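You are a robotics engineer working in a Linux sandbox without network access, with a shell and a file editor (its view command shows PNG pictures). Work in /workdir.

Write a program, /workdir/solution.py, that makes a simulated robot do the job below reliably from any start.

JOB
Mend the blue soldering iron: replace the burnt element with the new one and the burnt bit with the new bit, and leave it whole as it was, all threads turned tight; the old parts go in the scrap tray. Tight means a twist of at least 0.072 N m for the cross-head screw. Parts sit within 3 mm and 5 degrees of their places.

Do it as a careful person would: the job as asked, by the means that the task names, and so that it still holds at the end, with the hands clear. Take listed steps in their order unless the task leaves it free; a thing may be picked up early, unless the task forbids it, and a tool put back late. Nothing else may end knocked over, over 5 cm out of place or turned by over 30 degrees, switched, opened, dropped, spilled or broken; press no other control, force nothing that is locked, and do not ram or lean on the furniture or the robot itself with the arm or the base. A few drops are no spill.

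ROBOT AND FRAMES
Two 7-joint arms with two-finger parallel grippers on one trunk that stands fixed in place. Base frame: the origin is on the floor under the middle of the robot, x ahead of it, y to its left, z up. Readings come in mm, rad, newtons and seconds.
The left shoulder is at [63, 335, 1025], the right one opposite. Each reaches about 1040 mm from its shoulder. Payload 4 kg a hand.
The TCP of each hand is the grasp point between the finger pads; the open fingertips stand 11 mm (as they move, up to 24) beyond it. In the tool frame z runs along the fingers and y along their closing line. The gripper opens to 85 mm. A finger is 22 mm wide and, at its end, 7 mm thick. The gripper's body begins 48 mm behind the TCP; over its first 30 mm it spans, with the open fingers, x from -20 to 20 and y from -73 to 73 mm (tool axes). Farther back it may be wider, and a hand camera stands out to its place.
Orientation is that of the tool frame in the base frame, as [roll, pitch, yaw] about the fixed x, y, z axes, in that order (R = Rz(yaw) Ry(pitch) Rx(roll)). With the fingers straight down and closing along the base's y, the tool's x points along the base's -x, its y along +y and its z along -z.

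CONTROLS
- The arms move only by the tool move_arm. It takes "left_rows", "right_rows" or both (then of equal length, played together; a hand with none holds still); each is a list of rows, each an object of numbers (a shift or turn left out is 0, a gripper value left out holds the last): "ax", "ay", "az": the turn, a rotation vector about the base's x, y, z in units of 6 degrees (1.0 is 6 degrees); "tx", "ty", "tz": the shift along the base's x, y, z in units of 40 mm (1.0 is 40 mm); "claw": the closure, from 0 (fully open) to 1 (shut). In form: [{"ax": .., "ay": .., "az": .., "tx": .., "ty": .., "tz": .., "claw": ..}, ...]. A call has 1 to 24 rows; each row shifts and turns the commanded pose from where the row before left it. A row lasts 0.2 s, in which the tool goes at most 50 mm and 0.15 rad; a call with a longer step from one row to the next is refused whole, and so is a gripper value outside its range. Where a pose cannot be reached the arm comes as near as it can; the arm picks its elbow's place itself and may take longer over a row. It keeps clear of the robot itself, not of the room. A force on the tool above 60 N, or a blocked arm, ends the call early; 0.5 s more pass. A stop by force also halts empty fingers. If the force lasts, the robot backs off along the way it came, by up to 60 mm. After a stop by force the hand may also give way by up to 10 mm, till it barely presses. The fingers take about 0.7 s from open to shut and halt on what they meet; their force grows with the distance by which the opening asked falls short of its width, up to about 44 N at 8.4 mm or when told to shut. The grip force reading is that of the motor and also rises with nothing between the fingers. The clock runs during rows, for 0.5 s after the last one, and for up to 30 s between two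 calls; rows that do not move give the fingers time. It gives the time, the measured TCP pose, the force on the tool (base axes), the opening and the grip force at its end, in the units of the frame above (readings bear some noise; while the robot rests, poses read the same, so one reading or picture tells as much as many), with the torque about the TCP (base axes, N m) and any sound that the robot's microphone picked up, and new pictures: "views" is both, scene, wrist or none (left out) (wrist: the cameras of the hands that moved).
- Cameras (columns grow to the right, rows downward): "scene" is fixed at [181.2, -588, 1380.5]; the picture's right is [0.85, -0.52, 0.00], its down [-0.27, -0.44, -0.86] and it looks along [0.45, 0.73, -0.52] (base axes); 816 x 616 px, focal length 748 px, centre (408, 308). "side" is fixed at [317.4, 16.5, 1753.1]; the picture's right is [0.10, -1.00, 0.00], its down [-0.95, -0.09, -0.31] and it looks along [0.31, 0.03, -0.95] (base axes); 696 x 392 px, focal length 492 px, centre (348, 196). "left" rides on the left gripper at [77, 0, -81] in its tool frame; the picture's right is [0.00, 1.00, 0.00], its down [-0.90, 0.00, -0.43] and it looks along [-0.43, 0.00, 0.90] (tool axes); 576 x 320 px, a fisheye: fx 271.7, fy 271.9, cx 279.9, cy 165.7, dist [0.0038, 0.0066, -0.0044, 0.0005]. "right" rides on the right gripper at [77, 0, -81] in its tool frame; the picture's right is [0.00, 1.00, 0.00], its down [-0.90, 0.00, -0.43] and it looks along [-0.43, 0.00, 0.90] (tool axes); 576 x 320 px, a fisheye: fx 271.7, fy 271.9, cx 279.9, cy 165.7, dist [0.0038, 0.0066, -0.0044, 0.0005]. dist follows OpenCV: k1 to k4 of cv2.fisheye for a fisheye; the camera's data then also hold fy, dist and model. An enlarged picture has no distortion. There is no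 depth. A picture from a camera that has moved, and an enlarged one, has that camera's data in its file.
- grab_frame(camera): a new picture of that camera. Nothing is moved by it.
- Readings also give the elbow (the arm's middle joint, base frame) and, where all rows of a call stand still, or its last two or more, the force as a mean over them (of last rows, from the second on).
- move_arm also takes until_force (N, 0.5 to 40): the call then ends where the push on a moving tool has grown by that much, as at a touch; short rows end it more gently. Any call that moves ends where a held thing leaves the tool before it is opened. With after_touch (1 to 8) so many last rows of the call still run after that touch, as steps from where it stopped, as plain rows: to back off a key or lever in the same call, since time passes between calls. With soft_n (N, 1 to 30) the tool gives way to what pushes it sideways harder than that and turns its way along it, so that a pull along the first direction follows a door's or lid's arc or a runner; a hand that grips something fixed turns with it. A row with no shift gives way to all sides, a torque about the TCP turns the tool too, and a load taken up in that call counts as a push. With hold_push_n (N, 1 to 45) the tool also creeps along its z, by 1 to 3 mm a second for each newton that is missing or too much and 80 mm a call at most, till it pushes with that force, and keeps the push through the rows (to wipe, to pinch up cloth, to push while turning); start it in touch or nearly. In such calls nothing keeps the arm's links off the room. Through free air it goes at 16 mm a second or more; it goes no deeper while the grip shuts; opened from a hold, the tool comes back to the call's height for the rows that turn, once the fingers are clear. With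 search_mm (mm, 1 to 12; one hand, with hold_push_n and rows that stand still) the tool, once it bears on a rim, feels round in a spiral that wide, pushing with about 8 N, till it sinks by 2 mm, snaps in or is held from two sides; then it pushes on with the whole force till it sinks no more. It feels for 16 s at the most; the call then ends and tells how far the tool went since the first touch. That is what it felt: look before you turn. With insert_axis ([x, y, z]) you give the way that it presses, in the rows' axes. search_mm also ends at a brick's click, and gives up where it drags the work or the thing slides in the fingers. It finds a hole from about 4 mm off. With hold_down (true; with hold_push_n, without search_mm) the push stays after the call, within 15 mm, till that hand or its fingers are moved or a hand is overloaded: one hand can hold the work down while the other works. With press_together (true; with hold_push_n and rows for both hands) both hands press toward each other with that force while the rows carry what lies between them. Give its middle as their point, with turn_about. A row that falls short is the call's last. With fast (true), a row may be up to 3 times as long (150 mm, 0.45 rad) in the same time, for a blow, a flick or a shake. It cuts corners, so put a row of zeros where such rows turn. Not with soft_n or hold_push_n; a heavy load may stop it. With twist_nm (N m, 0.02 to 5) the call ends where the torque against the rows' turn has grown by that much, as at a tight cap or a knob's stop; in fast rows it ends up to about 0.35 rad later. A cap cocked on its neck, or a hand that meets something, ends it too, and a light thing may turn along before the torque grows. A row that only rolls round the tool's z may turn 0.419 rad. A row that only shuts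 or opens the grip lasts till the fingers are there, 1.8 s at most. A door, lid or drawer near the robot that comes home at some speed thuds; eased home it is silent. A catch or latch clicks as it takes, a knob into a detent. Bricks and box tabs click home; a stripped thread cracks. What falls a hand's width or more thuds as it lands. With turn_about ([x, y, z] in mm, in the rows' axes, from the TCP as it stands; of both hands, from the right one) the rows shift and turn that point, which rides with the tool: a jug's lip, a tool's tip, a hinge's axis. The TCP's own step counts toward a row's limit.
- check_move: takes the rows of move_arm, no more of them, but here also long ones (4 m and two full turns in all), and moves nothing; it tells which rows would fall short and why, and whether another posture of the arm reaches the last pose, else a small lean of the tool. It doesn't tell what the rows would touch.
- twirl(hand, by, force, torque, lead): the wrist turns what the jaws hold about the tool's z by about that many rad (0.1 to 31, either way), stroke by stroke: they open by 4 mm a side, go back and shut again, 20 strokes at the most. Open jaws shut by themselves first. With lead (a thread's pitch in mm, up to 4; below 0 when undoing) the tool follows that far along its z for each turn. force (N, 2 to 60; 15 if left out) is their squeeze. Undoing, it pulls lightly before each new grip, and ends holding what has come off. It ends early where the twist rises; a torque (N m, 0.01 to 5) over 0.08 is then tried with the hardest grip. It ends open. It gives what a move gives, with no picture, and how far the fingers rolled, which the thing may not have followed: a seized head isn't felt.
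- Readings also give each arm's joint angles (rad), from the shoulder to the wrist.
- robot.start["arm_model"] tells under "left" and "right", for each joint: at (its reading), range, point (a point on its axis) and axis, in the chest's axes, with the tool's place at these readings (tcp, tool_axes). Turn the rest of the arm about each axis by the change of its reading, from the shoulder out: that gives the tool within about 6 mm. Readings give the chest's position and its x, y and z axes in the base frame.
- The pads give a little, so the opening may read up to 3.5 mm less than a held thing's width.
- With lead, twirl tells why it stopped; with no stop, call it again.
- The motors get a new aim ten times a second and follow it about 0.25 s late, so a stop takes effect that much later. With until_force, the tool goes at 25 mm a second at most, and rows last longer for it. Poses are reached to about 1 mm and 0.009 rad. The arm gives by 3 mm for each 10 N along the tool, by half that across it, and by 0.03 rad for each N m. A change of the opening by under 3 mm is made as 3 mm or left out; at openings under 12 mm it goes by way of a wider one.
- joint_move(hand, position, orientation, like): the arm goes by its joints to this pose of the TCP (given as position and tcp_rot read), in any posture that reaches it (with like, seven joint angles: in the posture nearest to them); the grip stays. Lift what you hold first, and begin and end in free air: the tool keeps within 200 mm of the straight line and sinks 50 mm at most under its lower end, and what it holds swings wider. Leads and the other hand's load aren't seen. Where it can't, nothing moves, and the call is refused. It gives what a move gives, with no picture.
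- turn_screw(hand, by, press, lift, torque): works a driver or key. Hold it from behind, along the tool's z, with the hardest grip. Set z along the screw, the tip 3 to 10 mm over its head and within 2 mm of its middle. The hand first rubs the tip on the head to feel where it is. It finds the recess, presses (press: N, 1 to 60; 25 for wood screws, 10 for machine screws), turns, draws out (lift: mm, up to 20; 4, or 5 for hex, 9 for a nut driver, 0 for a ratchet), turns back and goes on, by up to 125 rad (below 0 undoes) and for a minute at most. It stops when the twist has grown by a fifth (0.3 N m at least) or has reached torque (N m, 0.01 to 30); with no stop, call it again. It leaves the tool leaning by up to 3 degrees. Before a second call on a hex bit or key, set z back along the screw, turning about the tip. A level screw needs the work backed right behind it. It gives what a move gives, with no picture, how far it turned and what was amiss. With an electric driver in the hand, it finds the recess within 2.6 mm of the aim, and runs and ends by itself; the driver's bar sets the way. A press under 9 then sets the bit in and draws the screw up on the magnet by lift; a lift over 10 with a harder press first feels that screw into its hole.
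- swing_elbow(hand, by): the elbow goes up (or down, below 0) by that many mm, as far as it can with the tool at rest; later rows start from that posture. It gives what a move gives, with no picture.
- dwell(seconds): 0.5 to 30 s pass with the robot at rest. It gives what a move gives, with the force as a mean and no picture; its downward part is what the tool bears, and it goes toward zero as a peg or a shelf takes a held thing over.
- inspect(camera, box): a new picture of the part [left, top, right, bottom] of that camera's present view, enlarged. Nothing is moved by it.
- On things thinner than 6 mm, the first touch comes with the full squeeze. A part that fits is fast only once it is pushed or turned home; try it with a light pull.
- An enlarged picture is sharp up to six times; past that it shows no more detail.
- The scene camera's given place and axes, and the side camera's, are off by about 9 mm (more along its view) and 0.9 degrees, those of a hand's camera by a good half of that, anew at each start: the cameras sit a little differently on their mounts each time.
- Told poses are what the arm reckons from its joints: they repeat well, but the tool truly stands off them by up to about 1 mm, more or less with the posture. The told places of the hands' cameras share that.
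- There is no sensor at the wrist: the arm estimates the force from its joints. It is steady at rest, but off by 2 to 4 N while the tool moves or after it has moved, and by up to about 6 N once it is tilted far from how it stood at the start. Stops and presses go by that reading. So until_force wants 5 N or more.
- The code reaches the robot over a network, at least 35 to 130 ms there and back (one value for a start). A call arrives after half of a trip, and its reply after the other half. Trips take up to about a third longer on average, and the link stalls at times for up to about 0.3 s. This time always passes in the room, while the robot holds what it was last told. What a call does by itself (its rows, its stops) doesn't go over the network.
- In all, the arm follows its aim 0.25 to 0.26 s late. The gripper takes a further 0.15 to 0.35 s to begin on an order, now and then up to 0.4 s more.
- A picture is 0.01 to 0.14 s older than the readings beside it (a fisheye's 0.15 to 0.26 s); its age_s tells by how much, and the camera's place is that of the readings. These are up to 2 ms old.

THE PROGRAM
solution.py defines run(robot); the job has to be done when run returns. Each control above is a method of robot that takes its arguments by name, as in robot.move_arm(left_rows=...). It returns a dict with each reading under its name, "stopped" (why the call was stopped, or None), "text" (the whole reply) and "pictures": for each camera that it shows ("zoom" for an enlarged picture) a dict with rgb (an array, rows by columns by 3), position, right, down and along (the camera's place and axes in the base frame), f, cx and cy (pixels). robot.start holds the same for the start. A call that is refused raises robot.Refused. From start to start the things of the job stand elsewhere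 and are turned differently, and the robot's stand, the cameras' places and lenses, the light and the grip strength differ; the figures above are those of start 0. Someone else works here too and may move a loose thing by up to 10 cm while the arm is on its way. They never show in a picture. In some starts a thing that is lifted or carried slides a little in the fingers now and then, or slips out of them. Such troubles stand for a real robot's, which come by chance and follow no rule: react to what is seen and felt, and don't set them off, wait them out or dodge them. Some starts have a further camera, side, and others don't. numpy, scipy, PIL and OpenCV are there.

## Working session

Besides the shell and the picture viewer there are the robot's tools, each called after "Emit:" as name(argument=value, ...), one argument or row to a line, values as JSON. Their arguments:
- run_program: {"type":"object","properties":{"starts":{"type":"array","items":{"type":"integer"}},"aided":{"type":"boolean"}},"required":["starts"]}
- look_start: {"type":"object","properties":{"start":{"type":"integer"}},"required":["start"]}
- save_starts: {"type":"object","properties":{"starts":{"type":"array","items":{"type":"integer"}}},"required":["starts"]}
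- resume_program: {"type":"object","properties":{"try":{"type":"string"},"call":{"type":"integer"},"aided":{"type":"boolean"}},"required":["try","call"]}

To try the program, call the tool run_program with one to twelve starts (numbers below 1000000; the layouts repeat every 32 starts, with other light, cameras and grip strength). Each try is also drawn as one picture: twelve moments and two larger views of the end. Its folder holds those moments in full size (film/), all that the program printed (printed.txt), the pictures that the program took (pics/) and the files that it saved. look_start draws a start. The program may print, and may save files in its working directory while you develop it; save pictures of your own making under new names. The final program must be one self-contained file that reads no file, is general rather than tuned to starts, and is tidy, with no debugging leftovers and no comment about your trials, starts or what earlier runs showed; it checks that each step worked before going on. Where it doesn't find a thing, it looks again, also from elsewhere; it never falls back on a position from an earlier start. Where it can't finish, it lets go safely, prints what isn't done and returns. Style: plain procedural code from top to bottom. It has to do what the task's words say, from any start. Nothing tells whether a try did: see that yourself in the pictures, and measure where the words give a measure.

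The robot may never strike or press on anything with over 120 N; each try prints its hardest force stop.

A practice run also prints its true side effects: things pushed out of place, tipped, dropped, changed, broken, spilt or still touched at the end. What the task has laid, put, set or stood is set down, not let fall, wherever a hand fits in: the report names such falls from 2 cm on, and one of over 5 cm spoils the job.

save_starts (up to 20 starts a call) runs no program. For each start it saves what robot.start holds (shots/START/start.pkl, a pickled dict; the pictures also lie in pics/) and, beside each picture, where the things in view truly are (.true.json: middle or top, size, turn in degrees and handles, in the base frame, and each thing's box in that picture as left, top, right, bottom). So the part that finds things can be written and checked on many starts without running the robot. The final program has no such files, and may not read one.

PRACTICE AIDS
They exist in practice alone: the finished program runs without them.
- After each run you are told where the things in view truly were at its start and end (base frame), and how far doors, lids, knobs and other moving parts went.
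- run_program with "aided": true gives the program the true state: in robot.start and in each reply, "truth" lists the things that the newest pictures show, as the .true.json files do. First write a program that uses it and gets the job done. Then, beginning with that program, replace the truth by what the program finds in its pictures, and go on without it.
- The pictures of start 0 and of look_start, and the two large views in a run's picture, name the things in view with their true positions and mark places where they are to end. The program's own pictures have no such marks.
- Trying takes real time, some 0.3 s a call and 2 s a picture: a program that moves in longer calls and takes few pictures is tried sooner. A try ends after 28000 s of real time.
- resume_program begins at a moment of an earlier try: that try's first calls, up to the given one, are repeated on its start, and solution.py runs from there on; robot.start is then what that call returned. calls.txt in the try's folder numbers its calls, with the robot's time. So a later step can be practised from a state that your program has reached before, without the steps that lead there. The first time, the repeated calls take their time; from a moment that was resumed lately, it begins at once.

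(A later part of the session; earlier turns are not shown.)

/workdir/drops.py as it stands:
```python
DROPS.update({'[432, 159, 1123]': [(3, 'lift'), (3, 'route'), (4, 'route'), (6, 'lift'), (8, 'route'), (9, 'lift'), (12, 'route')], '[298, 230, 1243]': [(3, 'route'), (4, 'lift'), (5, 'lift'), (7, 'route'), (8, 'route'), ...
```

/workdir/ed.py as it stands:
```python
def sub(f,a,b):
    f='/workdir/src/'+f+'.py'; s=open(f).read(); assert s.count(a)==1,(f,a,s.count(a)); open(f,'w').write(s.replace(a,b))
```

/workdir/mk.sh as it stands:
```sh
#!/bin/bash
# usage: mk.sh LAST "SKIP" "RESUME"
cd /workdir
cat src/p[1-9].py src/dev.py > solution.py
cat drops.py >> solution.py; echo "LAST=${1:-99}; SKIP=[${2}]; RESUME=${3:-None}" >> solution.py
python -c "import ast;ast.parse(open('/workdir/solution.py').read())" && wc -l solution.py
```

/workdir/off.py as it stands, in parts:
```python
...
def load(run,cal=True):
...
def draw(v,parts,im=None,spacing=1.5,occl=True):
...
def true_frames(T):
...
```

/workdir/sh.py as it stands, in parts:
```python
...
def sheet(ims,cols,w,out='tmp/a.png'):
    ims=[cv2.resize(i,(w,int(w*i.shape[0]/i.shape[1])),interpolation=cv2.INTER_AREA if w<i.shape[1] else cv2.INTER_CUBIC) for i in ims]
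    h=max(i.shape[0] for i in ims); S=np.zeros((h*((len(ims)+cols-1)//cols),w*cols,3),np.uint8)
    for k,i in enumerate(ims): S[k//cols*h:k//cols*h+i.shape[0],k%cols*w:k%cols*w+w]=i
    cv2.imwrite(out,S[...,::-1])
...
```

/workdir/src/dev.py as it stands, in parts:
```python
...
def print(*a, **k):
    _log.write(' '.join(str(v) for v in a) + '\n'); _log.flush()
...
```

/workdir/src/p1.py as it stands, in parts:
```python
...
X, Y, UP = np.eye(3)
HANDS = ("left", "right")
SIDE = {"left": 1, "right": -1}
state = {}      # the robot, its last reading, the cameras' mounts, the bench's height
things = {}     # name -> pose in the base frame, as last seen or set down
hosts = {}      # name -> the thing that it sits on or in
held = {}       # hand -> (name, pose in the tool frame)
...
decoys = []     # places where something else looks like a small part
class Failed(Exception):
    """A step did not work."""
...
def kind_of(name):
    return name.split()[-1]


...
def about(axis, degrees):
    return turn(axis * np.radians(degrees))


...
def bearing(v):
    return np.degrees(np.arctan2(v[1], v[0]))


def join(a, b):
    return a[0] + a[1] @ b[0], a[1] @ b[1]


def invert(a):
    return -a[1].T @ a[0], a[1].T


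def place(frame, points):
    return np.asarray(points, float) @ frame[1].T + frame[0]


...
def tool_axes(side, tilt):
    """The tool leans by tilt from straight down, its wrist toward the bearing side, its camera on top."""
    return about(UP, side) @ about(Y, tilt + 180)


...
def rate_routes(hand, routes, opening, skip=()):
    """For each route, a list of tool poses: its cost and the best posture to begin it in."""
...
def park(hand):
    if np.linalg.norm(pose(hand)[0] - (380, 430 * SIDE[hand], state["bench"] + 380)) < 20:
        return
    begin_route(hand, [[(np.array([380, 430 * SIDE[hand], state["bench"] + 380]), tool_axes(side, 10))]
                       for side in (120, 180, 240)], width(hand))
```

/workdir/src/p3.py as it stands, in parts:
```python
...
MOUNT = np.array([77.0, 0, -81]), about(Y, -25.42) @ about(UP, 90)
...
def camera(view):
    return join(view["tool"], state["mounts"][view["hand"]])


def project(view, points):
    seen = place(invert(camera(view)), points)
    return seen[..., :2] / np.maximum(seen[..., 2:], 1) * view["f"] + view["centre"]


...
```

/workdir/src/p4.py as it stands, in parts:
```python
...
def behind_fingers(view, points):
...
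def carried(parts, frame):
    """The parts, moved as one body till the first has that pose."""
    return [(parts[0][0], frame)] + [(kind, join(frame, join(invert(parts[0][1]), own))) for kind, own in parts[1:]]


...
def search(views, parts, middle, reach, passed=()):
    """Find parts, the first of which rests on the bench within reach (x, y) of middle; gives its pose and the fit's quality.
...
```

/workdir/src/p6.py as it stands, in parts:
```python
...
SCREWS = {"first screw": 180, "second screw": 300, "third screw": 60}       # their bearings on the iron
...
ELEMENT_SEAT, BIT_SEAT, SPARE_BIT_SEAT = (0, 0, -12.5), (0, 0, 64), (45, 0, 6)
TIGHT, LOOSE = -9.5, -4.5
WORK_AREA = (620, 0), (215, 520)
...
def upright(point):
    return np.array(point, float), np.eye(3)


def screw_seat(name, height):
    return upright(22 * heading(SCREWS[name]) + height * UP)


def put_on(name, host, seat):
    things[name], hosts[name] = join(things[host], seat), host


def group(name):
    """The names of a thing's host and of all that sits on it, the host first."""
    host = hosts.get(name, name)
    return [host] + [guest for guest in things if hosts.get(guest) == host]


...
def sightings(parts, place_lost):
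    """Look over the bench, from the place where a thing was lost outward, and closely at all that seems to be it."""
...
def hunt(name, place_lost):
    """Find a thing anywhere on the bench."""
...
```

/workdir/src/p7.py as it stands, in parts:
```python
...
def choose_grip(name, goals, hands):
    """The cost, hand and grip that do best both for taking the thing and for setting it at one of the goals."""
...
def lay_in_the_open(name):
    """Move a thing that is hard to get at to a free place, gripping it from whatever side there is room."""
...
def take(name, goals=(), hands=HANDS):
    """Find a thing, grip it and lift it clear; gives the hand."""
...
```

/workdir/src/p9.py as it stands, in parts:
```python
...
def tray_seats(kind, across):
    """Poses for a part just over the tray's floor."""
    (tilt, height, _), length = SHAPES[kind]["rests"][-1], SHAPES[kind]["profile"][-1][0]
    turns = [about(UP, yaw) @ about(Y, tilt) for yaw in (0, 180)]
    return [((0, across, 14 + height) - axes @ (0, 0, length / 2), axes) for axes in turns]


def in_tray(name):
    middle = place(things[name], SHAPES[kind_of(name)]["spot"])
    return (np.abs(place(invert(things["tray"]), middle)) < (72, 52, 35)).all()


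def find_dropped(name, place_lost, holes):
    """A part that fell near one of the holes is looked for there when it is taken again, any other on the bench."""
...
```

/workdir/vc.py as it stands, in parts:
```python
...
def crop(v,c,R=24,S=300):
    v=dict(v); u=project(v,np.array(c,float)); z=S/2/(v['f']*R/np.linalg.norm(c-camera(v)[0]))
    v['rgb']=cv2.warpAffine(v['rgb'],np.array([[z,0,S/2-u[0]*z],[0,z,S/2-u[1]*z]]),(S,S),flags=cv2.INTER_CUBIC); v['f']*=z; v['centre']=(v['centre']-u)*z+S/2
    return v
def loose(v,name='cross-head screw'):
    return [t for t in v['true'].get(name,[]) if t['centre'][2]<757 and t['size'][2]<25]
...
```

```bash
cd /workdir && cat offall.py off.py t_drop.py t_nov.py t_r.py mkdrops.py lg.sh vc.py; ls runs | tail -20; nproc
```

```text
exec(open('/workdir/off.py').read())
for p in ('p7','p8','p9'): exec(compile(open(f'/workdir/src/{p}.py').read(),p,'exec'))
def cp(run,k):
    V,D=load(run,False); s,a,b,c=pickle.load(open(f'/workdir/runs/{run}/cp{k}.pkl','rb')); things.update(a); hosts.clear(); hosts.update(b); held.clear(); held.update(c); return V,D
import pickle,os,sys
for p in ('p1','p2','p3','p4','p5','p6'):
    if os.path.exists(f'/workdir/src/{p}.py'): exec(compile(open(f'/workdir/src/{p}.py').read(),p,'exec'))
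from sh import sheet
np.set_printoptions(precision=2,suppress=True,linewidth=200)
def load(run,cal=True):
    D=pickle.load(open(f'/workdir/runs/{run}/D.pkl','rb')); V=D['views']; [v.update(rgb=cv2.imdecode(v['rgb'],1)) for v in V if v['rgb'].ndim<3]; state.clear(); state.update(D['state']); things.clear(); state['now']=D['now']
    state['first views']=[v for v in V if v['tag']=='survey' and v['opening']>80 and v['f']<380]
    if cal and state['mounts']['left'][0][0]==77:
        f=f'/workdir/runs/{run}/cal.pkl'
        if not os.path.exists(f):
            z=[calibrate(h,[v for v in V if v['hand']==h and v['tag']=='survey'],[v for v in V if v['hand']==h and v['tag'] in('open','shut')]) for h in HANDS]
            pickle.dump((state['mounts'],z),open(f,'wb'))
        state['mounts'],z=pickle.load(open(f,'rb')); state['bench']=np.mean(z)
    return V,D
def draw(v,parts,im=None,spacing=1.5,occl=True):
    im=v['rgb'].copy() if im is None else im
    for kind,f in parts:
        P,U,N=[a[0] for a in outline(v,kind,f[0][None],f[1][None],spacing)]
        hid=~N.any(1)
        if occl:
            if kind!='pad': hid|=behind_fingers(v,P)
            for k,g in parts: hid|=behind_part(v,P,k,g)
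        for u in U[~hid]:
            if abs(u).max()<5000: cv2.circle(im,tuple(np.round(u*16).astype(int)),10,(0,255,0),-1,cv2.LINE_AA,4)
    return im
def old(run):
    out=[]
    for e in pickle.load(open(f'/workdir/runs/{run}/D.pkl','rb'))['log']:
        p=e['pic']
        if 'along' not in p or e['hand'] not in HANDS: continue
        A=Rotation.from_matrix(np.array([p[k] for k in('right','down','along')]).T).as_matrix()
        out.append(dict(hand=e['hand'],tool=join((np.array(p['position']),A),invert(MOUNT)),opening=e['w'][e['hand']],f=p['f'],centre=np.array([p['cx'],p['cy']])-.5,rgb=p['rgb'],tag=e['tag'],truth=e['truth']))
    return out
import json,glob
def pics(run,hand,opening):
    out=[]
    for f in sorted(glob.glob(f'/workdir/runs/{run}/pics/*zoom.json')):
        p=json.load(open(f))
        A=Rotation.from_matrix(np.array([p[k] for k in('right','down','along')]).T).as_matrix()
        out.append(dict(hand=hand,tool=join((np.array(p['position']),A),invert(MOUNT)),opening=opening,f=p['f'],centre=np.array([p['cx'],p['cy']])-.5,rgb=cv2.imread(f[:-4]+'png')[...,::-1].copy(),tag=f[-13:-10]))
    return out
def load010(st):
    D=pickle.load(open(f'/workdir/runs/010_start{st}/D.pkl','rb')); V=[]; T={}
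    for (tag,h),s,pics_,truth,*_ in D:
        if tag=='frame': continue
        p=list(pics_.values())[0]; A=Rotation.from_matrix(np.array([p[k] for k in('right','down','along')]).T).as_matrix()
        V.append(dict(hand=h,tool=join((np.array(p['position']),A),invert(MOUNT)),opening=s[h][2],f=p['f'],centre=np.array([p['cx'],p['cy']])-.5,rgb=p['rgb'],tag=tag))
        for t in truth or []: T[t['name']]=[t]
    state.clear(); things.clear(); state.update(bench=745.,mounts={h:MOUNT for h in HANDS})
    f=f'/workdir/runs/010_start{st}/cal.pkl'
    if not os.path.exists(f):
        z=[calibrate(h,[v for v in V if v['hand']==h and v['tag']=='survey'],[v for v in V if v['hand']==h and v['tag'] in('open','shut')]) for h in HANDS]
        pickle.dump((state['mounts'],z),open(f,'wb'))
    state['mounts'],z=pickle.load(open(f,'rb')); state['bench']=np.mean(z)
    return [v for v in V if v['tag']=='survey'],T
def surveys():
    for st in (1,5,8,17,20,27): yield (f'010/{st}',*load010(st))
    for r in sorted(glob.glob('/workdir/runs/02*/D.pkl')):
        V,D=load(r.split('/')[-2]); V=[v for v in V if v['tag']=='survey']
        if len(V)>=8: yield r.split('/')[-2],V[:8],{**D['true'],**V[7]['true']}
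def true_frames(T):
    F={}; I=np.eye(3); C=lambda n:np.array(T[n][0]['centre'],float); Yw=lambda n,a=0:about(UP,T[n][0]['yaw']+a)
    if 'burnt element' in T: F['iron']=np.r_[C('burnt element')[:2],882],I
    if 'screw block' in T: F['rack']=C('screw block')-11*UP,Yw('screw block')
    if 'spares block' in T: F['spares']=C('spares block')-11*UP,Yw('spares block')
    if 'iron scrap' in T: F['tray']=np.r_[T['iron scrap'][0]['top'][:2],740],Yw('iron scrap',90)
    if 'cross screwdriver' in T: R=Yw('cross screwdriver')@about(Y,91.8); F['driver']=C('cross screwdriver')-R[:,2]*102-UP*2,R
    if 'new element' in T and T['new element'][0]['tilt']==0: F['new element']=C('new element')-49*UP,Yw('new element',-30)
    return F
exec(open('/workdir/off.py').read())
for p in ('p7','p8','p9'): exec(open(f'/workdir/src/{p}.py').read())
V,D=load('027_start0',False); s,a,b,c=pickle.load(open('runs/027_start0/cp1.pkl','rb')); things.update(a); hosts.update(b)
print({k:v[0].round() for k,v in things.items()})
dice=np.random.default_rng(int(sys.argv[2])); name=sys.argv[1]; kind=kind_of(name); hosts.pop(name,None)
I=things['iron']
goals={'screw':[join(I,screw_seat('first screw',LOOSE))],'bit':[join(I,upright(BIT_SEAT))],'element':[join(I,upright(ELEMENT_SEAT))],'driver':[]}[kind]
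if kind=='bit': things.pop('old bit')
if kind=='element': things.pop('old bit'); things.pop('old element')
for k in range(int(sys.argv[3])):
    while True:
        things.pop(name,None)
        mid=np.r_[I[0][:2]+dice.normal(size=2)*float(sys.argv[4]),state['bench']]
        for n,(off,half,top) in TOPS.items():
            if (np.abs(place(invert(things[n]),mid)[:2]-off)<half).all(): mid[2]+=top
        f=lying(kind,mid,dice.uniform(0,360))
        if len(sys.argv)>5: f=(mid+19*UP,about(Y,180))
        balls=np.array([(*place(f,e),r) for a,b,r,_ in BULK[kind][:2-(kind=='element')] for e in np.linspace(a,b,5)])
        if gaps(balls[:,:3],balls[:,3]).min()>-3: break
    things[name]=f; t=time.time()
    cost,hand,grip=choose_grip(name,goals,['right'] if kind=='driver' else HANDS); out=''
    if cost>15 or f[1][2,2]<-.7:
        sides = list(itertools.product(range(0, 360, 20), (55,) if things[name][1][2, 2] < -0.7 else (0, 30, 55)))
        grips = [loose_grip(name, *side) for side in sides]
        routes = [[backed(tool, 55), tool, shifted(tool, 30 * UP)] for tool, _, _ in grips]
        extra = np.array([(skew / (90 if kind == "screw" else 20)) ** 2 for _, _, skew in grips])
        C={h:rate_routes(h, routes, OPENING[kind]+14, [name])[0] for h in HANDS}; h=min(HANDS,key=lambda h:(C[h]+extra).min()); b=(C[h]+extra).argmin()
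        tool,spot,skew=grips[b]; point=place(tool,spot); fr=join((point, about(UP, skew)), shifted(things.pop(name), -point))
        seats=open_seats(kind); c2=rate_routes(h,ways_to_set(name,join(invert(tool),fr),seats)[1],9)[0]
        things[name]=shifted(seats[c2.argmin()],-8*UP)
        out='LOOSE %s %s skew %.0f cost %.1f set %.1f at %s retake %.1f'%(h,sides[b],skew,C[h][b],c2.min(),seats[0][0].round(),choose_grip(name,goals,['right'] if kind=='driver' else HANDS)[0])
    print((mid-I[0]).round(),'%4.0f'%bearing(f[1][:,2]),'cost %.1f'%cost,hand,out,'%.1fs'%(time.time()-t))
exec(open('/workdir/off.py').read())
ims=[]
for run,kind,sets in (('028_start2','screw',[((474,476),(632,-119)),((478,480),(585,-80)),((484,490),(700,-80)),((492,494),(585,-210)),((502,508),(600,60)),((672,),(690,89)),((719,),(643,60))]),('027_start0','bit',[((47,),(560,70))])):
    V,D=load(run,False); N={v['n']:v for v in V}
    for ns,mid in sets:
        vs=[N[n] for n in ns]; things.clear(); things.update(vs[0]['things']); things.pop('first screw' if kind=='screw' else 'old bit',0)
        t=time.time(); f,q=search(vs,[(kind,upright((0,0,0)))],mid,(190,190)); print(ns,f and (f[0],f[1][:,2]),q,'%.1fs'%(time.time()-t))
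        if f:
            v=dict(vs[0]); c=place(f,SHAPES[kind]['spot']); u=project(v,c); z=240/(v['f']*SHAPES[kind]['size']*1.6/np.linalg.norm(c-camera(v)[0]))
            v['rgb']=cv2.warpAffine(v['rgb'],np.array([[z,0,240-u[0]*z],[0,z,240-u[1]*z]]),(480,480),flags=cv2.INTER_CUBIC); v['f']*=z; v['centre']=(v['centre']-u)*z+240
            ims.append(cv2.putText(draw(v,[(kind,f)]),'%s q%.2f'%(ns,q),(5,25),0,.8,(0,255,0),2))
sheet(ims,4,380,'tmp/a.png')
__name__='x'; exec(open('/workdir/vc.py').read())
def surface():
    prof=np.array([(0,0),(0,2.4),(9.5,2.4),(9.5,4.5),(18,4.5),(19,3.5),(19,2.8),(16,0)],float)
    out=np.array([heading(a) for a in range(0,360,5)]); P,N,Z=[],[],[]
    for a,b in zip(prof,prof[1:]):
        d=unit(b-a)
        for z,r in np.linspace(a,b,int(np.linalg.norm(b-a)/0.33)+2):
            P.append(out*r+(z-9.5)*UP); N.append(out*d[0]-d[1]*UP); Z.append(np.full(len(out),z<9.5 and d[0]>0))
    return np.vstack(P),np.vstack(N),np.hstack(Z)
SP,SN,ST=surface()
def render(axes,way,P):
    p=SP@axes.T; h=unit(way+UP); f=SN@axes.T@h
    f=np.where(ST,np.hypot(np.maximum(f,0),P[3]*axes[:,2]@h),f)
    light=np.clip((f-P[0])/(P[1]-P[0]),-P[2],1)*np.where(ST,P[4],1)
    o=np.argsort(p@way); c=np.clip(np.round(2*(p[o,:2]-np.outer(p[o,2],way[:2]/way[2]))+40.5),0,81).astype(int)
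    im=np.zeros((82,82,2),np.float32); im[c[:,1],c[:,0]]=np.c_[light[o],np.ones(len(o))]
    im=cv2.resize(cv2.GaussianBlur(im,(0,0),P[5]),(41,41),interpolation=cv2.INTER_AREA)
    return im[...,0].copy(),cv2.dilate((im[...,1]>0.3).astype(np.uint8),cv2.getStructuringElement(cv2.MORPH_ELLIPSE,(P[6],P[6])))
def feature(rgb,P): return (np.sqrt(rgb[...,2])-P[7]*np.sqrt(rgb[...,0])).astype(np.float32)
POSES=[(0,0,9.5),(180,0,9.5)]+[(90,y,4.5) for y in range(0,360,8)]
def scores(v,c,P,R=4,poses=POSES):
    g=np.dstack(np.meshgrid(*[np.arange(-20-R,21.0+R)]*2,[0]))+(c[0],c[1],c[2]); way=unit(camera(v)[0]-c); b=blurred(v,0.4*v['f']/np.linalg.norm(camera(v)[0]-c))
    fl={h:feature(sample(b,project(v,g+h*UP)),P) for h in (4.5,9.5)}
    out=[]
    for t,y,h in poses:
        im,m=render(about(UP,y)@about(Y,t),way,P); out.append(np.nan_to_num(cv2.matchTemplate(fl[h],im,cv2.TM_CCOEFF_NORMED,mask=m),posinf=0,neginf=0))
    return np.array(out)
def data():
    T,F=[],[]
    for run,lo,hi in (('029_start17',439,740),('029_start27',409,700),('028_start2',470,510)):
        V,D=load(run,False)
        for v in V:
            if not lo<=v['n']<=hi: continue
            h,w=v['rgb'].shape[:2]
            def vis(c):
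                u=project(v,c); return 30<u[0]<w-30 and 30<u[1]<h-30 and np.linalg.norm(camera(v)[0]-c)<330 and not behind_fingers(v,np.array([c]))[0]
            for t in loose(v):
                if vis(np.array(t['centre'])) and v['n'] not in (513,480): T.append((v,dict(state),np.r_[t['centre'][:2],740],t))
            for x in (-24,48):
              for y in (-40,40):
                c=place(v['things']['iron'],(x,y,-136))
                if vis(c) and len(F)<60 and v['n']%2: F.append((v,dict(state),c,None))
    return T,F
P0=[0.6,0.9,0.25,0.85,0.65,1.2,9,0.0]
def ev(P,T,F,show=False):
    r=[]
    for v,s,c,t in T+F:
        state.update(s); S=scores(v,c,P).max((1,2)); k={0:0,180:1}.get(t['tilt'],2) if t else None
        r.append((S[0],S[1],S[2:].max()))
        if show: print(v['n'],t and t['tilt'],np.round(r[-1],2),POSES[2+S[2:].argmax()][1],t and (t['yaw']+90)%180)
    r=np.array(r); ks=np.array([{0:0,180:1}.get(t['tilt'],2) for *_,t in T]); own=r[np.arange(len(T)),ks]
    print(P,'true',[np.round(np.percentile(own[ks==k],[0,50]),2) for k in range(3)],'false lying',np.round(np.percentile(r[len(T):,2],[50,100]),2),'confused',((r[:len(T)].argmax(1)==2)!=(ks==2)).sum())
if len(sys.argv)<2:
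    T,F=data(); print(len(T),len(F)); ev(P0,T,F[::3],True)
    for i,vals in ((0,(.45,.7)),(1,(.8,.97)),(2,(0,.5)),(3,(.6,1)),(4,(.45,.9)),(5,(.8,2)),(6,(5,13)),(7,(.3,.6))):
        for x in vals: P=list(P0); P[i]=x; ev(P,T,F[::3])
import sys,pickle
def write(plans):
    out={}
    for st,plan in plans.items():
        s=pickle.load(open(f'/workdir/shots/{st}/start.pkl','rb'))
        out[str([round(v) for v in s['left_position']])]=plan
    open('/workdir/drops.py','w').write('DROPS.update(%r)\n'%out); print(out)
#!/bin/bash
# lg.sh RUN FROMSTEP [TOSTEP] : compact log
awk -v a="=== step $2 " -v b="=== step ${3:-99} " 'index($0,a){p=1} index($0,b){p=0} p' /workdir/runs/$1/log.txt | grep -v "stops so far\|^ *fit#.*\('driver'\]\|\['screw'\]\)\|~~~\|\^^^\|^  File\|^    [a-z]*.*(.*)$\|^Traceback\|^$\|~^" | sed 's/  */ /g' | cut -c1-${W:-170}
exec(open('/workdir/off.py').read())
def crop(v,c,R=24,S=300):
    v=dict(v); u=project(v,np.array(c,float)); z=S/2/(v['f']*R/np.linalg.norm(c-camera(v)[0]))
    v['rgb']=cv2.warpAffine(v['rgb'],np.array([[z,0,S/2-u[0]*z],[0,z,S/2-u[1]*z]]),(S,S),flags=cv2.INTER_CUBIC); v['f']*=z; v['centre']=(v['centre']-u)*z+S/2
    return v
def loose(v,name='cross-head screw'):
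    return [t for t in v['true'].get(name,[]) if t['centre'][2]<757 and t['size'][2]<25]
if __name__=='__main__':
    ims=[]
    for run,lo,hi in (('029_start17',439,740),('029_start27',409,700)):
        V,D=load(run,False); seen=set()
        for v in V:
            if not lo<=v['n']<=hi: continue
            for t in loose(v):
                u=project(v,np.array(t['centre'])); h,w=v['rgb'].shape[:2]
                d=np.linalg.norm(camera(v)[0]-t['centre'])
                if 20<u[0]<w-20 and 20<u[1]<h-20 and d<330 and not behind_fingers(v,np.array([t['centre']]))[0]:
                    el=np.degrees(np.arccos((camera(v)[0]-t['centre'])[2]/d))
                    ims.append(cv2.putText(crop(v,t['centre'])['rgb'],'%s t%d a%d d%d'%(v['n'],t['tilt'],el,d),(3,20),0,.7,(0,255,0),2))
    print(len(ims)); sheet(ims[:48],8,200,'tmp/a.png')
023_start2
023_start3
024_start2
025_start0
025_start1
025_start3
025_start5
026_start3
027_start0
027_start1
027_start3
027_start5
028_start0
028_start1
028_start2
028_start5
029_start0
029_start17
029_start27
029_start6
2
```

```bash
cd /workdir && cat ed.py && python - <<'E'
from ed import sub
sub('p9','''        holes = [(hosts[name], things[name])] if name in hosts else []
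        try:
            hand = take(name, [join(things[host], seat) for seat in seats])
''','''        holes = [(hosts[name], things[name])] if name in hosts else []
        try:
            if name not in things:
                hunt(name, np.array([*WORK_AREA[0], state["bench"]]))
            if name not in hosts and host == ("tray" if in_tray(name) else "rack"):
                return      # a screw that has fallen on the bench may wait there
            if name not in hosts and host == "rack":
                lay_in_the_open(name)
                continue
            hand = take(name, [join(things[host], seat) for seat in seats])
''')
sub('p9','''            park(hand)
        except Dropped as lost:
            find_dropped(*lost.args, holes + [(host, join(things[host], seats[0]))] * bool(depth))
            placed = False
        if placed or name not in hosts and host == ("tray" if in_tray(name) else "rack"):
            return
''','''            park(hand)
            if placed:
                return
        except Dropped as lost:
            find_dropped(*lost.args, holes + [(host, join(things[host], seats[0]))] * bool(depth))
''')
sub('p9','''    _, host, frame = min([(np.linalg.norm((frame[0] - place_lost)[:2]), host, frame) for host, frame in holes]
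                                + [(90, None, None)], key=lambda each: each[0])
''','''    near = [(np.linalg.norm((frame[0] - place_lost)[:2]), host, frame) for host, frame in holes]
    _, host, frame = min(near + [(90, None, None)], key=lambda each: each[0])
''')
sub('p9','for _ in range(6):\n        holes','for _ in range(8):\n        holes')
sub('p6','''    hosts.pop(name, None)
    names, best = group(name), (None, 0.4)
    last_known = {each: things.pop(each) for each in names if each in things}
    parts = [(kind_of(each), last_known.get(each, upright(place_lost))) for each in names]
    for found in sightings(parts, place_lost):
        best = max(best, found, key=lambda each: each[1])
        if best[1] > 0.5:
            break
    if best[0] is None:
        things.update(last_known)
        raise Failed("the %s was not found again" % name)
    things.update(zip(names, [own for _, own in carried(parts, best[0])]))
''','''    names, best = [name] if name in hosts else group(name), (None, 0.4)
    last_known = {each: things.pop(each) for each in names if each in things}
    parts = [(kind_of(each), last_known.get(each, upright(place_lost))) for each in names]
    try:
        for found in sightings(parts, place_lost):
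            best = max(best, found, key=lambda each: each[1])
            if best[1] > 0.5:
                break
    finally:
        things.update(last_known)
    if best[0] is None:
        raise Failed("the %s was not found again" % name)
    hosts.pop(name, None)
    things.update(zip(names, [own for _, own in carried(parts, best[0])]))
''')
E
./mk.sh 99 && timeout 550 python t_nov.py
```

```text
def sub(f,a,b):
    f='/workdir/src/'+f+'.py'; s=open(f).read(); assert s.count(a)==1,(f,a,s.count(a)); open(f,'w').write(s.replace(a,b))
1725 solution.py
(474, 476) (array([ 471.04, -104.94,  744.32]), array([-0.95,  0.31,  0.  ])) 0.70460045 8.5s
(478, 480) (array([ 472.04, -105.94,  744.32]), array([-0.95,  0.31,  0.  ])) 0.71428084 8.4s
(484, 490) (array([688.04,  91.94, 744.32]), array([-0.95, -0.31,  0.  ])) 0.4492618 8.1s
(492, 494) (array([444.71, -97.02, 744.32]), array([ 0.98, -0.21,  0.  ])) 0.5297469 8.6s
(502, 508) (array([ 473.29, -105.98,  744.32]), array([-0.98,  0.21,  0.  ])) 0.7642354 8.3s
(672,) (array([781.  , 125.  , 758.82]), array([ 0.,  0., -1.])) 0.5450165 4.3s
(719,) (array([648.  , -62.  , 758.82]), array([ 0.,  0., -1.])) 0.4548799 4.4s
(47,) (array([549.61,  65.82, 744.76]), array([0., 1., 0.])) 0.84033614 1.2s
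```

View /workdir/tmp/a.png

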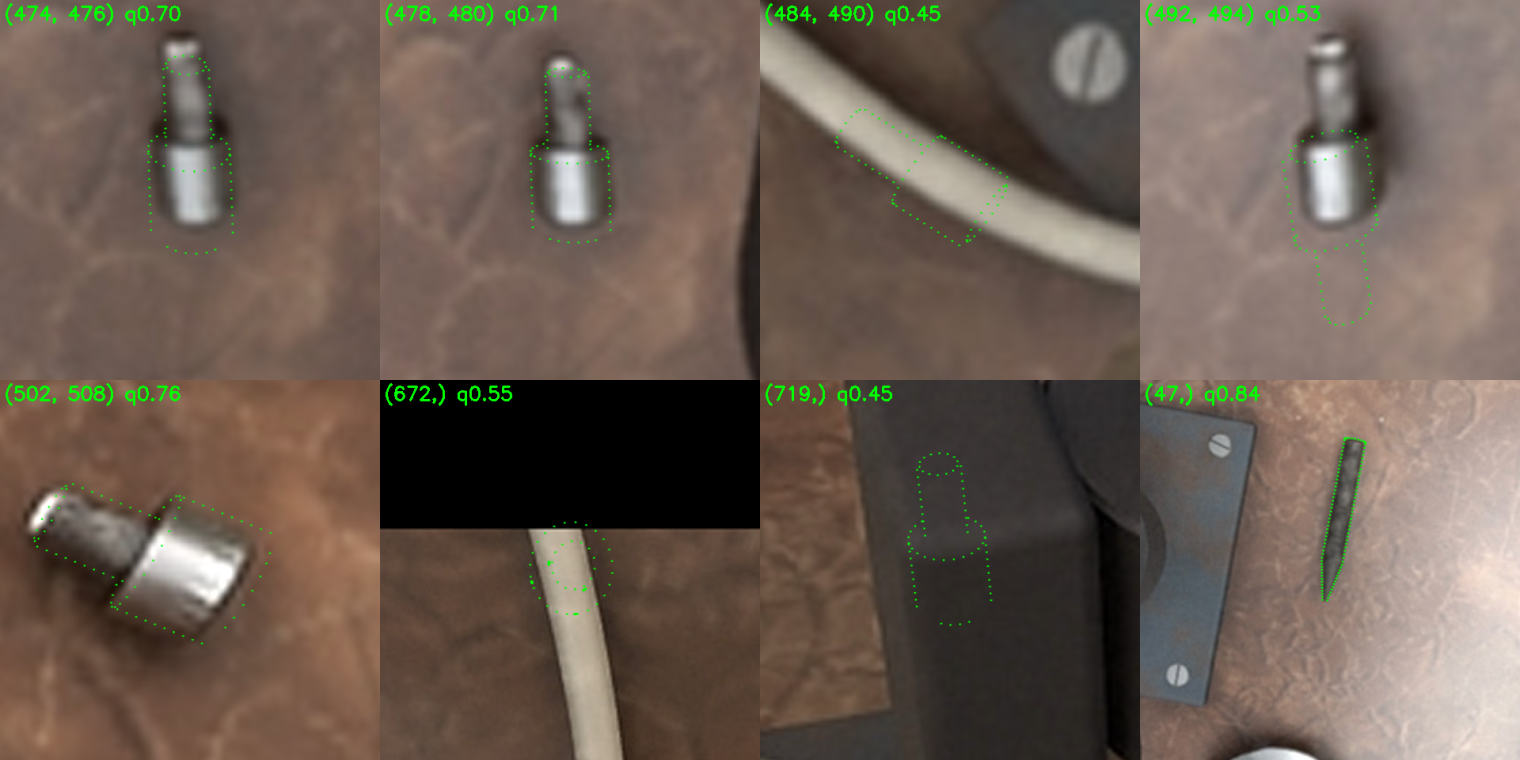

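```bash
cd /workdir && cat > t_m.py <<'E'
__name__='x'; exec(open('/workdir/vc.py').read())
ims=[]
for run,lo,hi in (('029_start17',439,740),('029_start27',409,700)):
    V,D=load(run,False)
    for v in V:
        if not lo<=v['n']<=hi: continue
        h,w=v['rgb'].shape[:2]
        things.clear(); things.update(v['things']); held.clear()
        for n in list(things):
            if 'screw' in n and things[n][0][2]<750: things.pop(n)
        decoys[:] = place(things["iron"], [(x, y, 0) for x in (-24, 48) for y in (-40, 40)])
        for t in loose(v):
            c=np.array(t['centre']); u=project(v,c); d=np.linalg.norm(camera(v)[0]-c)
            if 30<u[0]<w-30 and 30<u[1]<h-30 and d<330 and not behind_fingers(v,np.array([c]))[0]:
                f,q=search([v],[('screw',upright((0,0,0)))],c[:2],(40,40))
                el=np.degrees(np.arccos((camera(v)[0]-c)[2]/d))
                print(run[-2:],v['n'],'f%.0f d%.0f el%.0f'%(v['f'],d,el),'true tilt',t['tilt'],'yaw',t['yaw'],'| q %.2f'%q,'off',(place(f,(0,0,9.5))-c).round(1),'tilt %.0f yaw %.0f'%(np.degrees(np.arccos(f[1][2,2])),bearing(f[1][:,2])))
E
timeout 580 python t_m.py
```

```text
17 445 f372 d278 el23 true tilt 180 yaw -35.0 | q 0.73 off [0.  1.  1.2] tilt 180 yaw 0
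17 447 f372 d205 el8 true tilt 180 yaw -35.0 | q 0.82 off [0.  0.  1.2] tilt 180 yaw 0
17 451 f521 d180 el30 true tilt 180 yaw -35.0 | q 0.69 off [1.  1.  1.2] tilt 180 yaw 0
17 468 f372 d257 el6 true tilt 180 yaw 138.0 | q 0.80 off [0.  0.  1.2] tilt 180 yaw 0
17 470 f372 d257 el38 true tilt 180 yaw 138.0 | q 0.77 off [0.  1.  1.2] tilt 180 yaw 0
17 511 f372 d203 el42 true tilt 180 yaw 148.0 | q 0.63 off [ 0.  -1.   1.2] tilt 180 yaw 0
17 521 f371 d324 el20 true tilt 180 yaw 148.0 | q 0.62 off [1.  0.  1.2] tilt 180 yaw 0
17 671 f372 d264 el53 true tilt 180 yaw 148.0 | q 0.64 off [0.  1.  1.2] tilt 180 yaw 0
17 723 f372 d260 el11 true tilt 89 yaw -54.0 | q 0.77 off [1.  1.  1.2] tilt 90 yaw -144
17 723 f372 d307 el36 true tilt 180 yaw 148.0 | q -0.12 off [-1.   3.  -3.8] tilt 90 yaw -78
17 725 f372 d266 el41 true tilt 89 yaw -54.0 | q 0.76 off [1.  2.  1.2] tilt 90 yaw -150
17 732 f519 d184 el28 true tilt 89 yaw -54.0 | q 0.71 off [1.  1.  1.2] tilt 90 yaw -144
27 415 f372 d247 el8 true tilt 0 yaw -156.0 | q 0.77 off [0.  0.  0.1] tilt 180 yaw 0
27 419 f372 d249 el39 true tilt 0 yaw -156.0 | q 0.57 off [ 0.  -1.   0.1] tilt 0 yaw 0
27 421 f372 d255 el16 true tilt 0 yaw -156.0 | q 0.76 off [0.  1.  0.1] tilt 180 yaw 0
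27 423 f372 d269 el44 true tilt 0 yaw -156.0 | q 0.59 off [-1.  -1.   0.1] tilt 0 yaw 0
27 446 f372 d248 el10 true tilt 0 yaw -156.0 | q 0.75 off [ 1.  -1.   0.1] tilt 180 yaw 0
27 448 f372 d248 el39 true tilt 0 yaw -156.0 | q 0.59 off [ 0.  -1.   0.1] tilt 0 yaw 0
27 479 f373 d212 el46 true tilt 0 yaw -156.0 | q 0.64 off [0.  0.  0.1] tilt 0 yaw 0
27 490 f373 d192 el45 true tilt 0 yaw -156.0 | q 0.63 off [-1.   0.   0.1] tilt 0 yaw 0
27 513 f362 d216 el52 true tilt 89 yaw 85.0 | q 0.10 off [-20.   -1.    1.1] tilt 90 yaw 18
27 575 f373 d198 el38 true tilt 0 yaw -156.0 | q 0.58 off [-7.  -7.  -4.9] tilt 90 yaw -30
27 592 f372 d256 el11 true tilt 89 yaw 178.0 | q 0.80 off [0.  0.  1.1] tilt 90 yaw -90
27 594 f372 d265 el41 true tilt 89 yaw 178.0 | q 0.69 off [0.  1.  1.1] tilt 90 yaw -90
27 600 f486 d174 el15 true tilt 89 yaw 178.0 | q 0.78 off [1.  0.  1.1] tilt 90 yaw -90
27 623 f481 d184 el29 true tilt 89 yaw -152.0 | q 0.30 off [  7.  -18.    1.1] tilt 90 yaw -30
27 632 f480 d175 el5 true tilt 89 yaw -152.0 | q 0.79 off [0.  0.  1.1] tilt 90 yaw -60
27 643 f480 d174 el4 true tilt 89 yaw -147.0 | q 0.79 off [0.  0.  1.1] tilt 90 yaw -54
27 657 f484 d178 el34 true tilt 89 yaw -135.0 | q 0.60 off [0.  1.  1.1] tilt 90 yaw -42
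27 659 f626 d218 el32 true tilt 89 yaw -135.0 | q 0.63 off [0.  1.  1.1] tilt 90 yaw -42
27 661 f762 d255 el30 true tilt 89 yaw -135.0 | q 0.61 off [0.  1.  1.1] tilt 90 yaw -42
27 667 f372 d265 el9 true tilt 89 yaw -135.0 | q 0.53 off [18.  10.   1.1] tilt 90 yaw -114
27 669 f372 d262 el37 true tilt 89 yaw -135.0 | q 0.55 off [19.  13.   1.1] tilt 90 yaw -114
27 674 f524 d174 el20 true tilt 89 yaw -135.0 | q 0.63 off [0.  1.  1.1] tilt 90 yaw -48
27 679 f523 d185 el28 true tilt 89 yaw -135.0 | q 0.65 off [0.  1.  1.1] tilt 90 yaw -42
27 686 f526 d185 el28 true tilt 89 yaw -136.0 | q 0.58 off [0.  1.  1.1] tilt 90 yaw -42
27 694 f523 d184 el28 true tilt 89 yaw -137.0 | q 0.66 off [-1.   1.   1.1] tilt 90 yaw -42
```

```bash
cd /workdir && cat > t_m2.py <<'E'
__name__='x'; exec(open('/workdir/vc.py').read())
ims=[]
for run,ns in (('029_start17',(723,)),('029_start27',(513,575,623,667,669,686))):
    V,D=load(run,False)
    for v in V:
        if v['n'] not in ns: continue
        h,w=v['rgb'].shape[:2]
        things.clear(); things.update(v['things']); held.clear()
        for n in list(things):
            if 'screw' in n and things[n][0][2]<750: things.pop(n)
        decoys[:] = place(things["iron"], [(x, y, 0) for x in (-24, 48) for y in (-40, 40)])
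        for t in loose(v):
            c=np.array(t['centre']); u=project(v,c); d=np.linalg.norm(camera(v)[0]-c)
            if 30<u[0]<w-30 and 30<u[1]<h-30 and d<330 and not behind_fingers(v,np.array([c]))[0]:
                f,q=search([v],[('screw',upright((0,0,0)))],c[:2],(40,40))
                print(v['n'],c,place(invert(things['iron']),c))
                ims.append(cv2.putText(draw(crop(v,c,40,400),[('screw',f)]),'%s q%.2f'%(v['n'],q),(5,25),0,.8,(0,255,0),2))
sheet(ims,4,380,'tmp/a.png')
E
timeout 580 python t_m2.py
```

```text
723 [590.  48. 744.] [  14.93   78.36 -137.8 ]
723 [531. -66. 749.] [ -44.    -35.67 -132.8 ]
513 [ 667. -246.  748.] [  41.52 -416.48 -134.13]
575 [712.  95. 750.] [  86.19  -75.6  -129.99]
623 [480. -60. 744.] [-144.32 -227.45 -136.86]
667 [491. -62. 744.] [-133.32 -229.46 -136.86]
669 [491. -62. 744.] [-133.32 -229.46 -136.86]
686 [491. -62. 744.] [-133.32 -229.46 -136.86]
```

View /workdir/tmp/a.png

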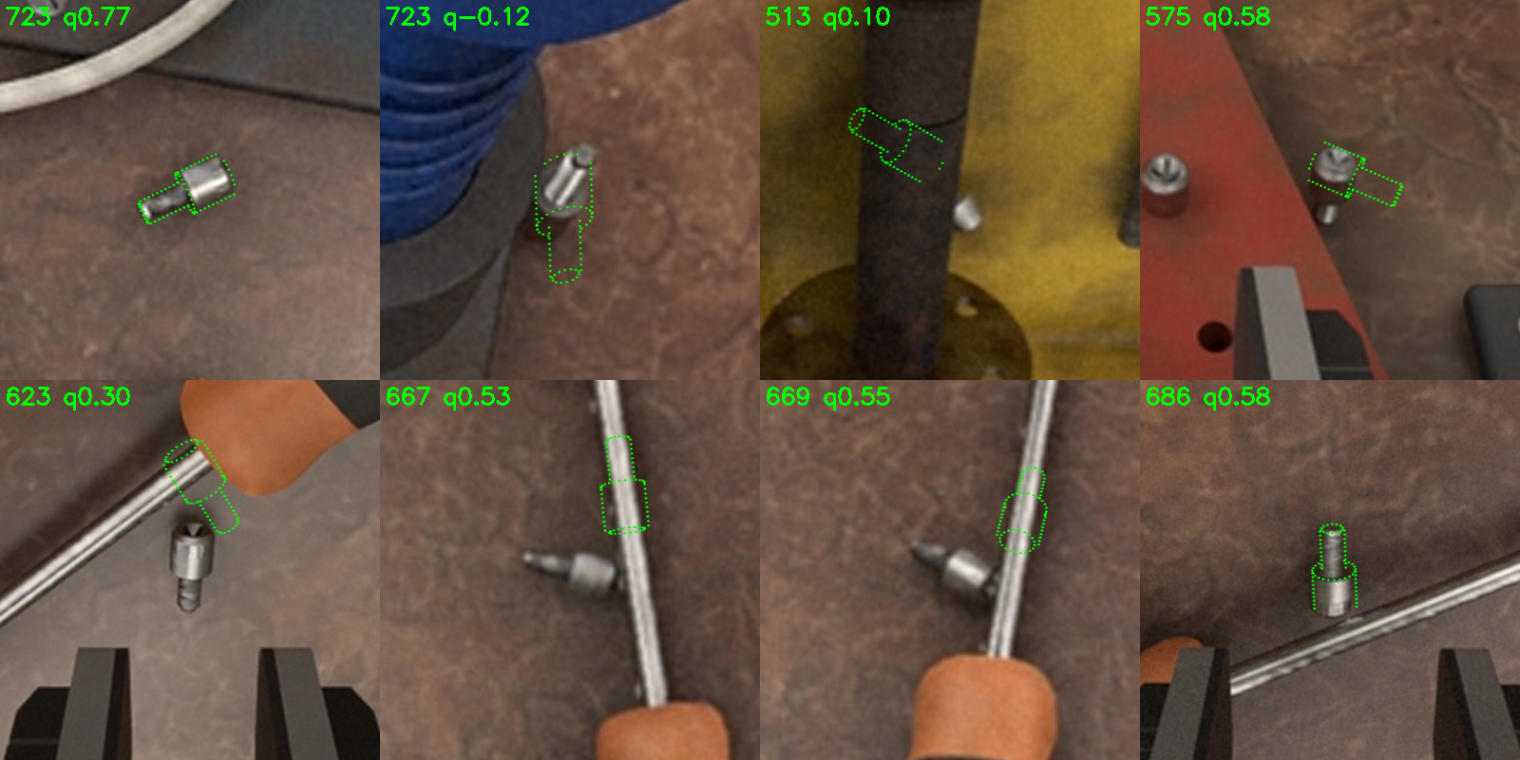

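```bash
cd /workdir && cat t_reach.py | head -60; python - <<'E'
import pickle,json,glob
s=pickle.load(open('/workdir/shots/6/start.pkl','rb')); print(s.keys()); print(glob.glob('/workdir/shots/6/*')+glob.glob('/workdir/shots/6/pics/*'))
E
```

```text
exec(open('/workdir/off.py').read())
V,D=load('022_start2',False)
m=state['arms']['left']; print(np.array(m['point']),m['tcp'],np.array(m['range']))
state['now']['right_joint angles']=[-0.3,0.3,0,1.5,0,1.3,0]
for iron in ((675,70),(625,-30),(625,20),(675,120),(575,-30)):
  for b in (180,300,60):
    head=np.r_[iron,896]+22*heading(b); out=[]
    for hand in HANDS:
      inward=bearing(np.array([63,335*SIDE[hand],0])-head); o=[]
      for lean in (0,3,6,9):
        best=-99
        for up in range(-40,101,5):
            A=about(heading(inward+90),lean)@tool_axes(180,0)
            q,miss,ease=solve_joints(hand,np.array([[0.5*SIDE[hand],.7,0,.8,0,1.6,0]]),head+up*UP-A@(0,0,161),A,40)
            if miss[0]<0.5 and q[0,3]>0.25: best=up
        o.append(best)
      out.append(o)
    print(iron,b,out)
dict_keys(['stopped', 'text', 'time_s', 'left_position', 'left_tcp_rot', 'left_wrist_force', 'left_moment', 'left_gripper_width', 'left_gripper_force', 'left_joint angles', 'left_elbow', 'right_position', 'right_tcp_rot', 'right_wrist_force', 'right_moment', 'right_gripper_width', 'right_gripper_force', 'right_joint angles', 'right_elbow', 'chest position', 'chest axes', 'pictures', 'arm_model'])
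['/workdir/shots/6/start.pkl', '/workdir/shots/6/pics', '/workdir/shots/6/pics/000_scene.png', '/workdir/shots/6/pics/000_left.json', '/workdir/shots/6/pics/000_left.png', '/workdir/shots/6/pics/000_side.true.json', '/workdir/shots/6/pics/000_scene.json', '/workdir/shots/6/pics/000_scene.true.json', '/workdir/shots/6/pics/000_right.true.json', '/workdir/shots/6/pics/000_right.png', '/workdir/shots/6/pics/000_left.true.json', '/workdir/shots/6/pics/000_side.json', '/workdir/shots/6/pics/000_right.json', '/workdir/shots/6/pics/000_side.png']
```

```bash
cd /workdir && cat > t_all.py <<'E'
exec(open('/workdir/offall.py').read())
import warnings; warnings.simplefilter('ignore')
def setup(st):
    s=pickle.load(open(f'/workdir/shots/{st}/start.pkl','rb')); T={}
    for f in glob.glob(f'/workdir/shots/{st}/pics/*.true.json'):
        j=json.load(open(f)); j=j if isinstance(j,list) else j.get('things',j)
        for t in j: T[t['name']]=[t]
    state.clear(); things.clear(); hosts.clear(); held.clear()
    state.update(now=dict(s),arms=s['arm_model'],bench=740.,mounts={h:MOUNT for h in HANDS})
    F=true_frames(T)
    if 'new element' not in F and 'new element' in T:
        t=T['new element'][0]; R=about(UP,t['yaw'])@about(Y,103.5); F['new element']=(np.array(t['centre'])-R[:,2]*49-UP*8,R)
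    things.update(F)
    put_on('old element','iron',upright(ELEMENT_SEAT)); put_on('old bit','iron',upright(BIT_SEAT))
    for n in SCREWS: put_on(n,'iron',screw_seat(n,LOOSE))
    if 'spares' in things: put_on('new bit','spares',upright(SPARE_BIT_SEAT))
    for h in HANDS:
        c,p=rate_routes(h,[[(np.array([380, 430 * SIDE[h], state["bench"] + 380]), tool_axes(side, 10))] for side in (120,180,240)],85)
        state['now'][h+'_joint angles']=p[c.argmin()]
    return T
def step(name,host,seats,depth=0):
    if name not in things or host not in things: return '%s: n/a'%name[:7]
    c,h,g=choose_grip(name,[join(things[host],s) for s in seats],HANDS)
    hosts.pop(name,None); things[name]=join(things[host],seats[0])
    if depth: hosts[name]=host
    return '%.1f%s'%(c,h[0])
if __name__=='__main__':
  for st in map(int,sys.argv[1:]):
    T=setup(st); t=time.time()
    out=[step('old bit','tray',tray_seats('bit',-30))]
    out.append('drv %.1f'%choose_grip('driver',(),['right'])[0] if 'driver' in things else 'n/a')
    for n,x in zip(SCREWS,(-60,-30,0)): out.append(step(n,'rack',[upright((x,0,12.5))],9.5))
    out.append(step("old element", "tray", tray_seats("element", 14)))
    out.append(step("new element", "iron", [upright(ELEMENT_SEAT)], 10.5))
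    for n in reversed(SCREWS): out.append(step(n,'iron',[screw_seat(n,LOOSE)],4.5))
    out.append(step("new bit", "iron", [upright(BIT_SEAT)], 22.5))
    print(st,things['iron'][0][:2],out,'%.0fs'%(time.time()-t),flush=True)
E
(OMP_NUM_THREADS=1 timeout 570 python t_all.py $(seq 0 2 31) > tmp/a0.txt 2>&1 &  OMP_NUM_THREADS=1 timeout 570 python t_all.py $(seq 1 2 31) > tmp/a1.txt 2>&1; wait); cat tmp/a0.txt tmp/a1.txt | sort -n | tr -d "',"
```

```text
0 [625. 120.] [3.0r n/a first s: n/a second : n/a third s: n/a 1.4r 2.1l 3.3l 3.2r 3.6r new bit: n/a] 12s
1 [575. 120.] [3.1r n/a first s: n/a second : n/a third s: n/a 1.4l 3.1l 3.2l 3.1r 3.6r new bit: n/a] 9s
2 [625.  20.] [3.0r drv 1.1 first s: n/a second : n/a third s: n/a 1.4r 1.6l 3.2l 3.2r 3.6r new bit: n/a] 12s
3 [675.  70.] [3.2r drv 1.2 first s: n/a second : n/a third s: n/a 1.7r 1.5l 3.4l 3.4r 3.7r new bit: n/a] 13s
4 [675.  70.] [3.6r n/a first s: n/a second : n/a third s: n/a 2.0r 1.9l 3.4l 3.4r 3.6r new bit: n/a] 12s
5 [625. -30.] [3.2r drv 1.2 3.9r 3.5r 3.7l 1.6r 1.5r 3.6l 3.4r 3.9l 1.7l] 34s
6 [675. 120.] [3.5r drv 1.2 first s: n/a second : n/a third s: n/a 1.9r 1.5l 3.6l 3.4r 3.5r new bit: n/a] 13s
7 [625.  70.] [3.1r n/a first s: n/a second : n/a third s: n/a 1.4r 2.0l 3.3l 3.2r 3.7r new bit: n/a] 12s
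8 [675.  70.] [3.0r n/a first s: n/a second : n/a third s: n/a 1.4r 1.5l 3.4l 3.4r 3.6r new bit: n/a] 12s
9 [575.  70.] [3.0r n/a first s: n/a second : n/a third s: n/a 1.4r 1.9l 3.1l 3.1r 3.7r new bit: n/a] 12s
10 [625.  20.] [3.0r drv 1.2 first s: n/a second : n/a third s: n/a 1.4r 1.9l 3.2l 3.2r 3.6r new bit: n/a] 11s
11 [575.  20.] [3.0r drv 1.2 first s: n/a second : n/a third s: n/a 1.4r 1.5l 3.1l 3.1r 3.8r 1.7l] 17s
12 [625.  70.] [3.1r n/a first s: n/a second : n/a third s: n/a 1.4r 1.6l 3.3l 3.2r 3.7r new bit: n/a] 11s
13 [575. 120.] [3.1r n/a first s: n/a second : n/a third s: n/a 1.5r 1.5l 3.2l 3.1r 3.7r new bit: n/a] 11s
14 [575. 120.] [2.9r n/a first s: n/a second : n/a third s: n/a 1.4r 2.3r 3.1l 3.1r 3.7r new bit: n/a] 12s
15 [625.  20.] [3.6r n/a first s: n/a second : n/a third s: n/a 2.0r 1.6l 3.2l 3.2r 3.7r new bit: n/a] 11s
16 [575. 120.] [3.0r n/a first s: n/a second : n/a third s: n/a 1.4r 3.1l 3.1l 3.1r 3.7r new bit: n/a] 8s
17 [575. -30.] [3.5r n/a first s: n/a second : n/a third s: n/a 2.0r 1.9r 3.0l 3.1r 3.8l 1.7l] 18s
18 [575.  20.] [3.1r n/a first s: n/a second : n/a third s: n/a 1.4r 2.8l 3.1l 3.1r 3.8r 1.7l] 14s
19 [575.  20.] [3.0r drv 1.2 first s: n/a second : n/a third s: n/a 2.0r 2.1r 3.1l 3.1r 3.8l new bit: n/a] 12s
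20 [625. -30.] [3.1r n/a first s: n/a second : n/a third s: n/a 1.5r 1.9r 3.2l 3.2r 3.7l 1.8l] 18s
21 [625. -30.] [3.2r n/a first s: n/a second : n/a third s: n/a 1.7r 1.8r 3.2l 3.2r 3.7l new bit: n/a] 11s
22 [575. 120.] [3.1r drv 1.2 first s: n/a second : n/a third s: n/a 1.5r 1.8l 3.2l 3.1r 3.6r new bit: n/a] 12s
23 [625.  70.] [3.1r drv 1.2 first s: n/a second : n/a third s: n/a 1.5r 1.9r 3.3l 3.2r 3.8l 1.8l] 18s
24 [675. 120.] [3.2r n/a first s: n/a second : n/a third s: n/a 1.5r 1.5l 3.6l 3.4r 3.6r 1.7l] 17s
25 [625. -30.] [3.0r drv 1.1 first s: n/a second : n/a third s: n/a 1.4r 3.0l 3.2l 3.2r 3.7l new bit: n/a] 9s
26 [575. -30.] [3.0r drv 1.3 first s: n/a second : n/a third s: n/a 1.4r 1.9r 3.1l 3.1r 3.8l new bit: n/a] 12s
27 [625. 170.] [2.9r drv 1.1 first s: n/a second : n/a third s: n/a 1.4r 2.0r 3.4l 3.2r 3.7r new bit: n/a] 12s
28 [625.  20.] [3.1r n/a first s: n/a second : n/a third s: n/a 1.4r 1.6l 3.2l 3.2r 3.7r 1.7l] 18s
29 [575.  70.] [3.0r drv 1.2 3.7r 3.3r 3.6l 1.4r 1.7r 3.6l 3.4r 3.8l new bit: n/a] 27s
30 [625.  70.] [3.1r drv 1.1 first s: n/a second : n/a third s: n/a 1.9r 2.2l 3.3l 3.2r 3.7r new bit: n/a] 14s
31 [575.  70.] [3.0r n/a first s: n/a second : n/a third s: n/a 1.4r 1.5l 3.1l 3.1r 3.7r new bit: n/a] 12s
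```

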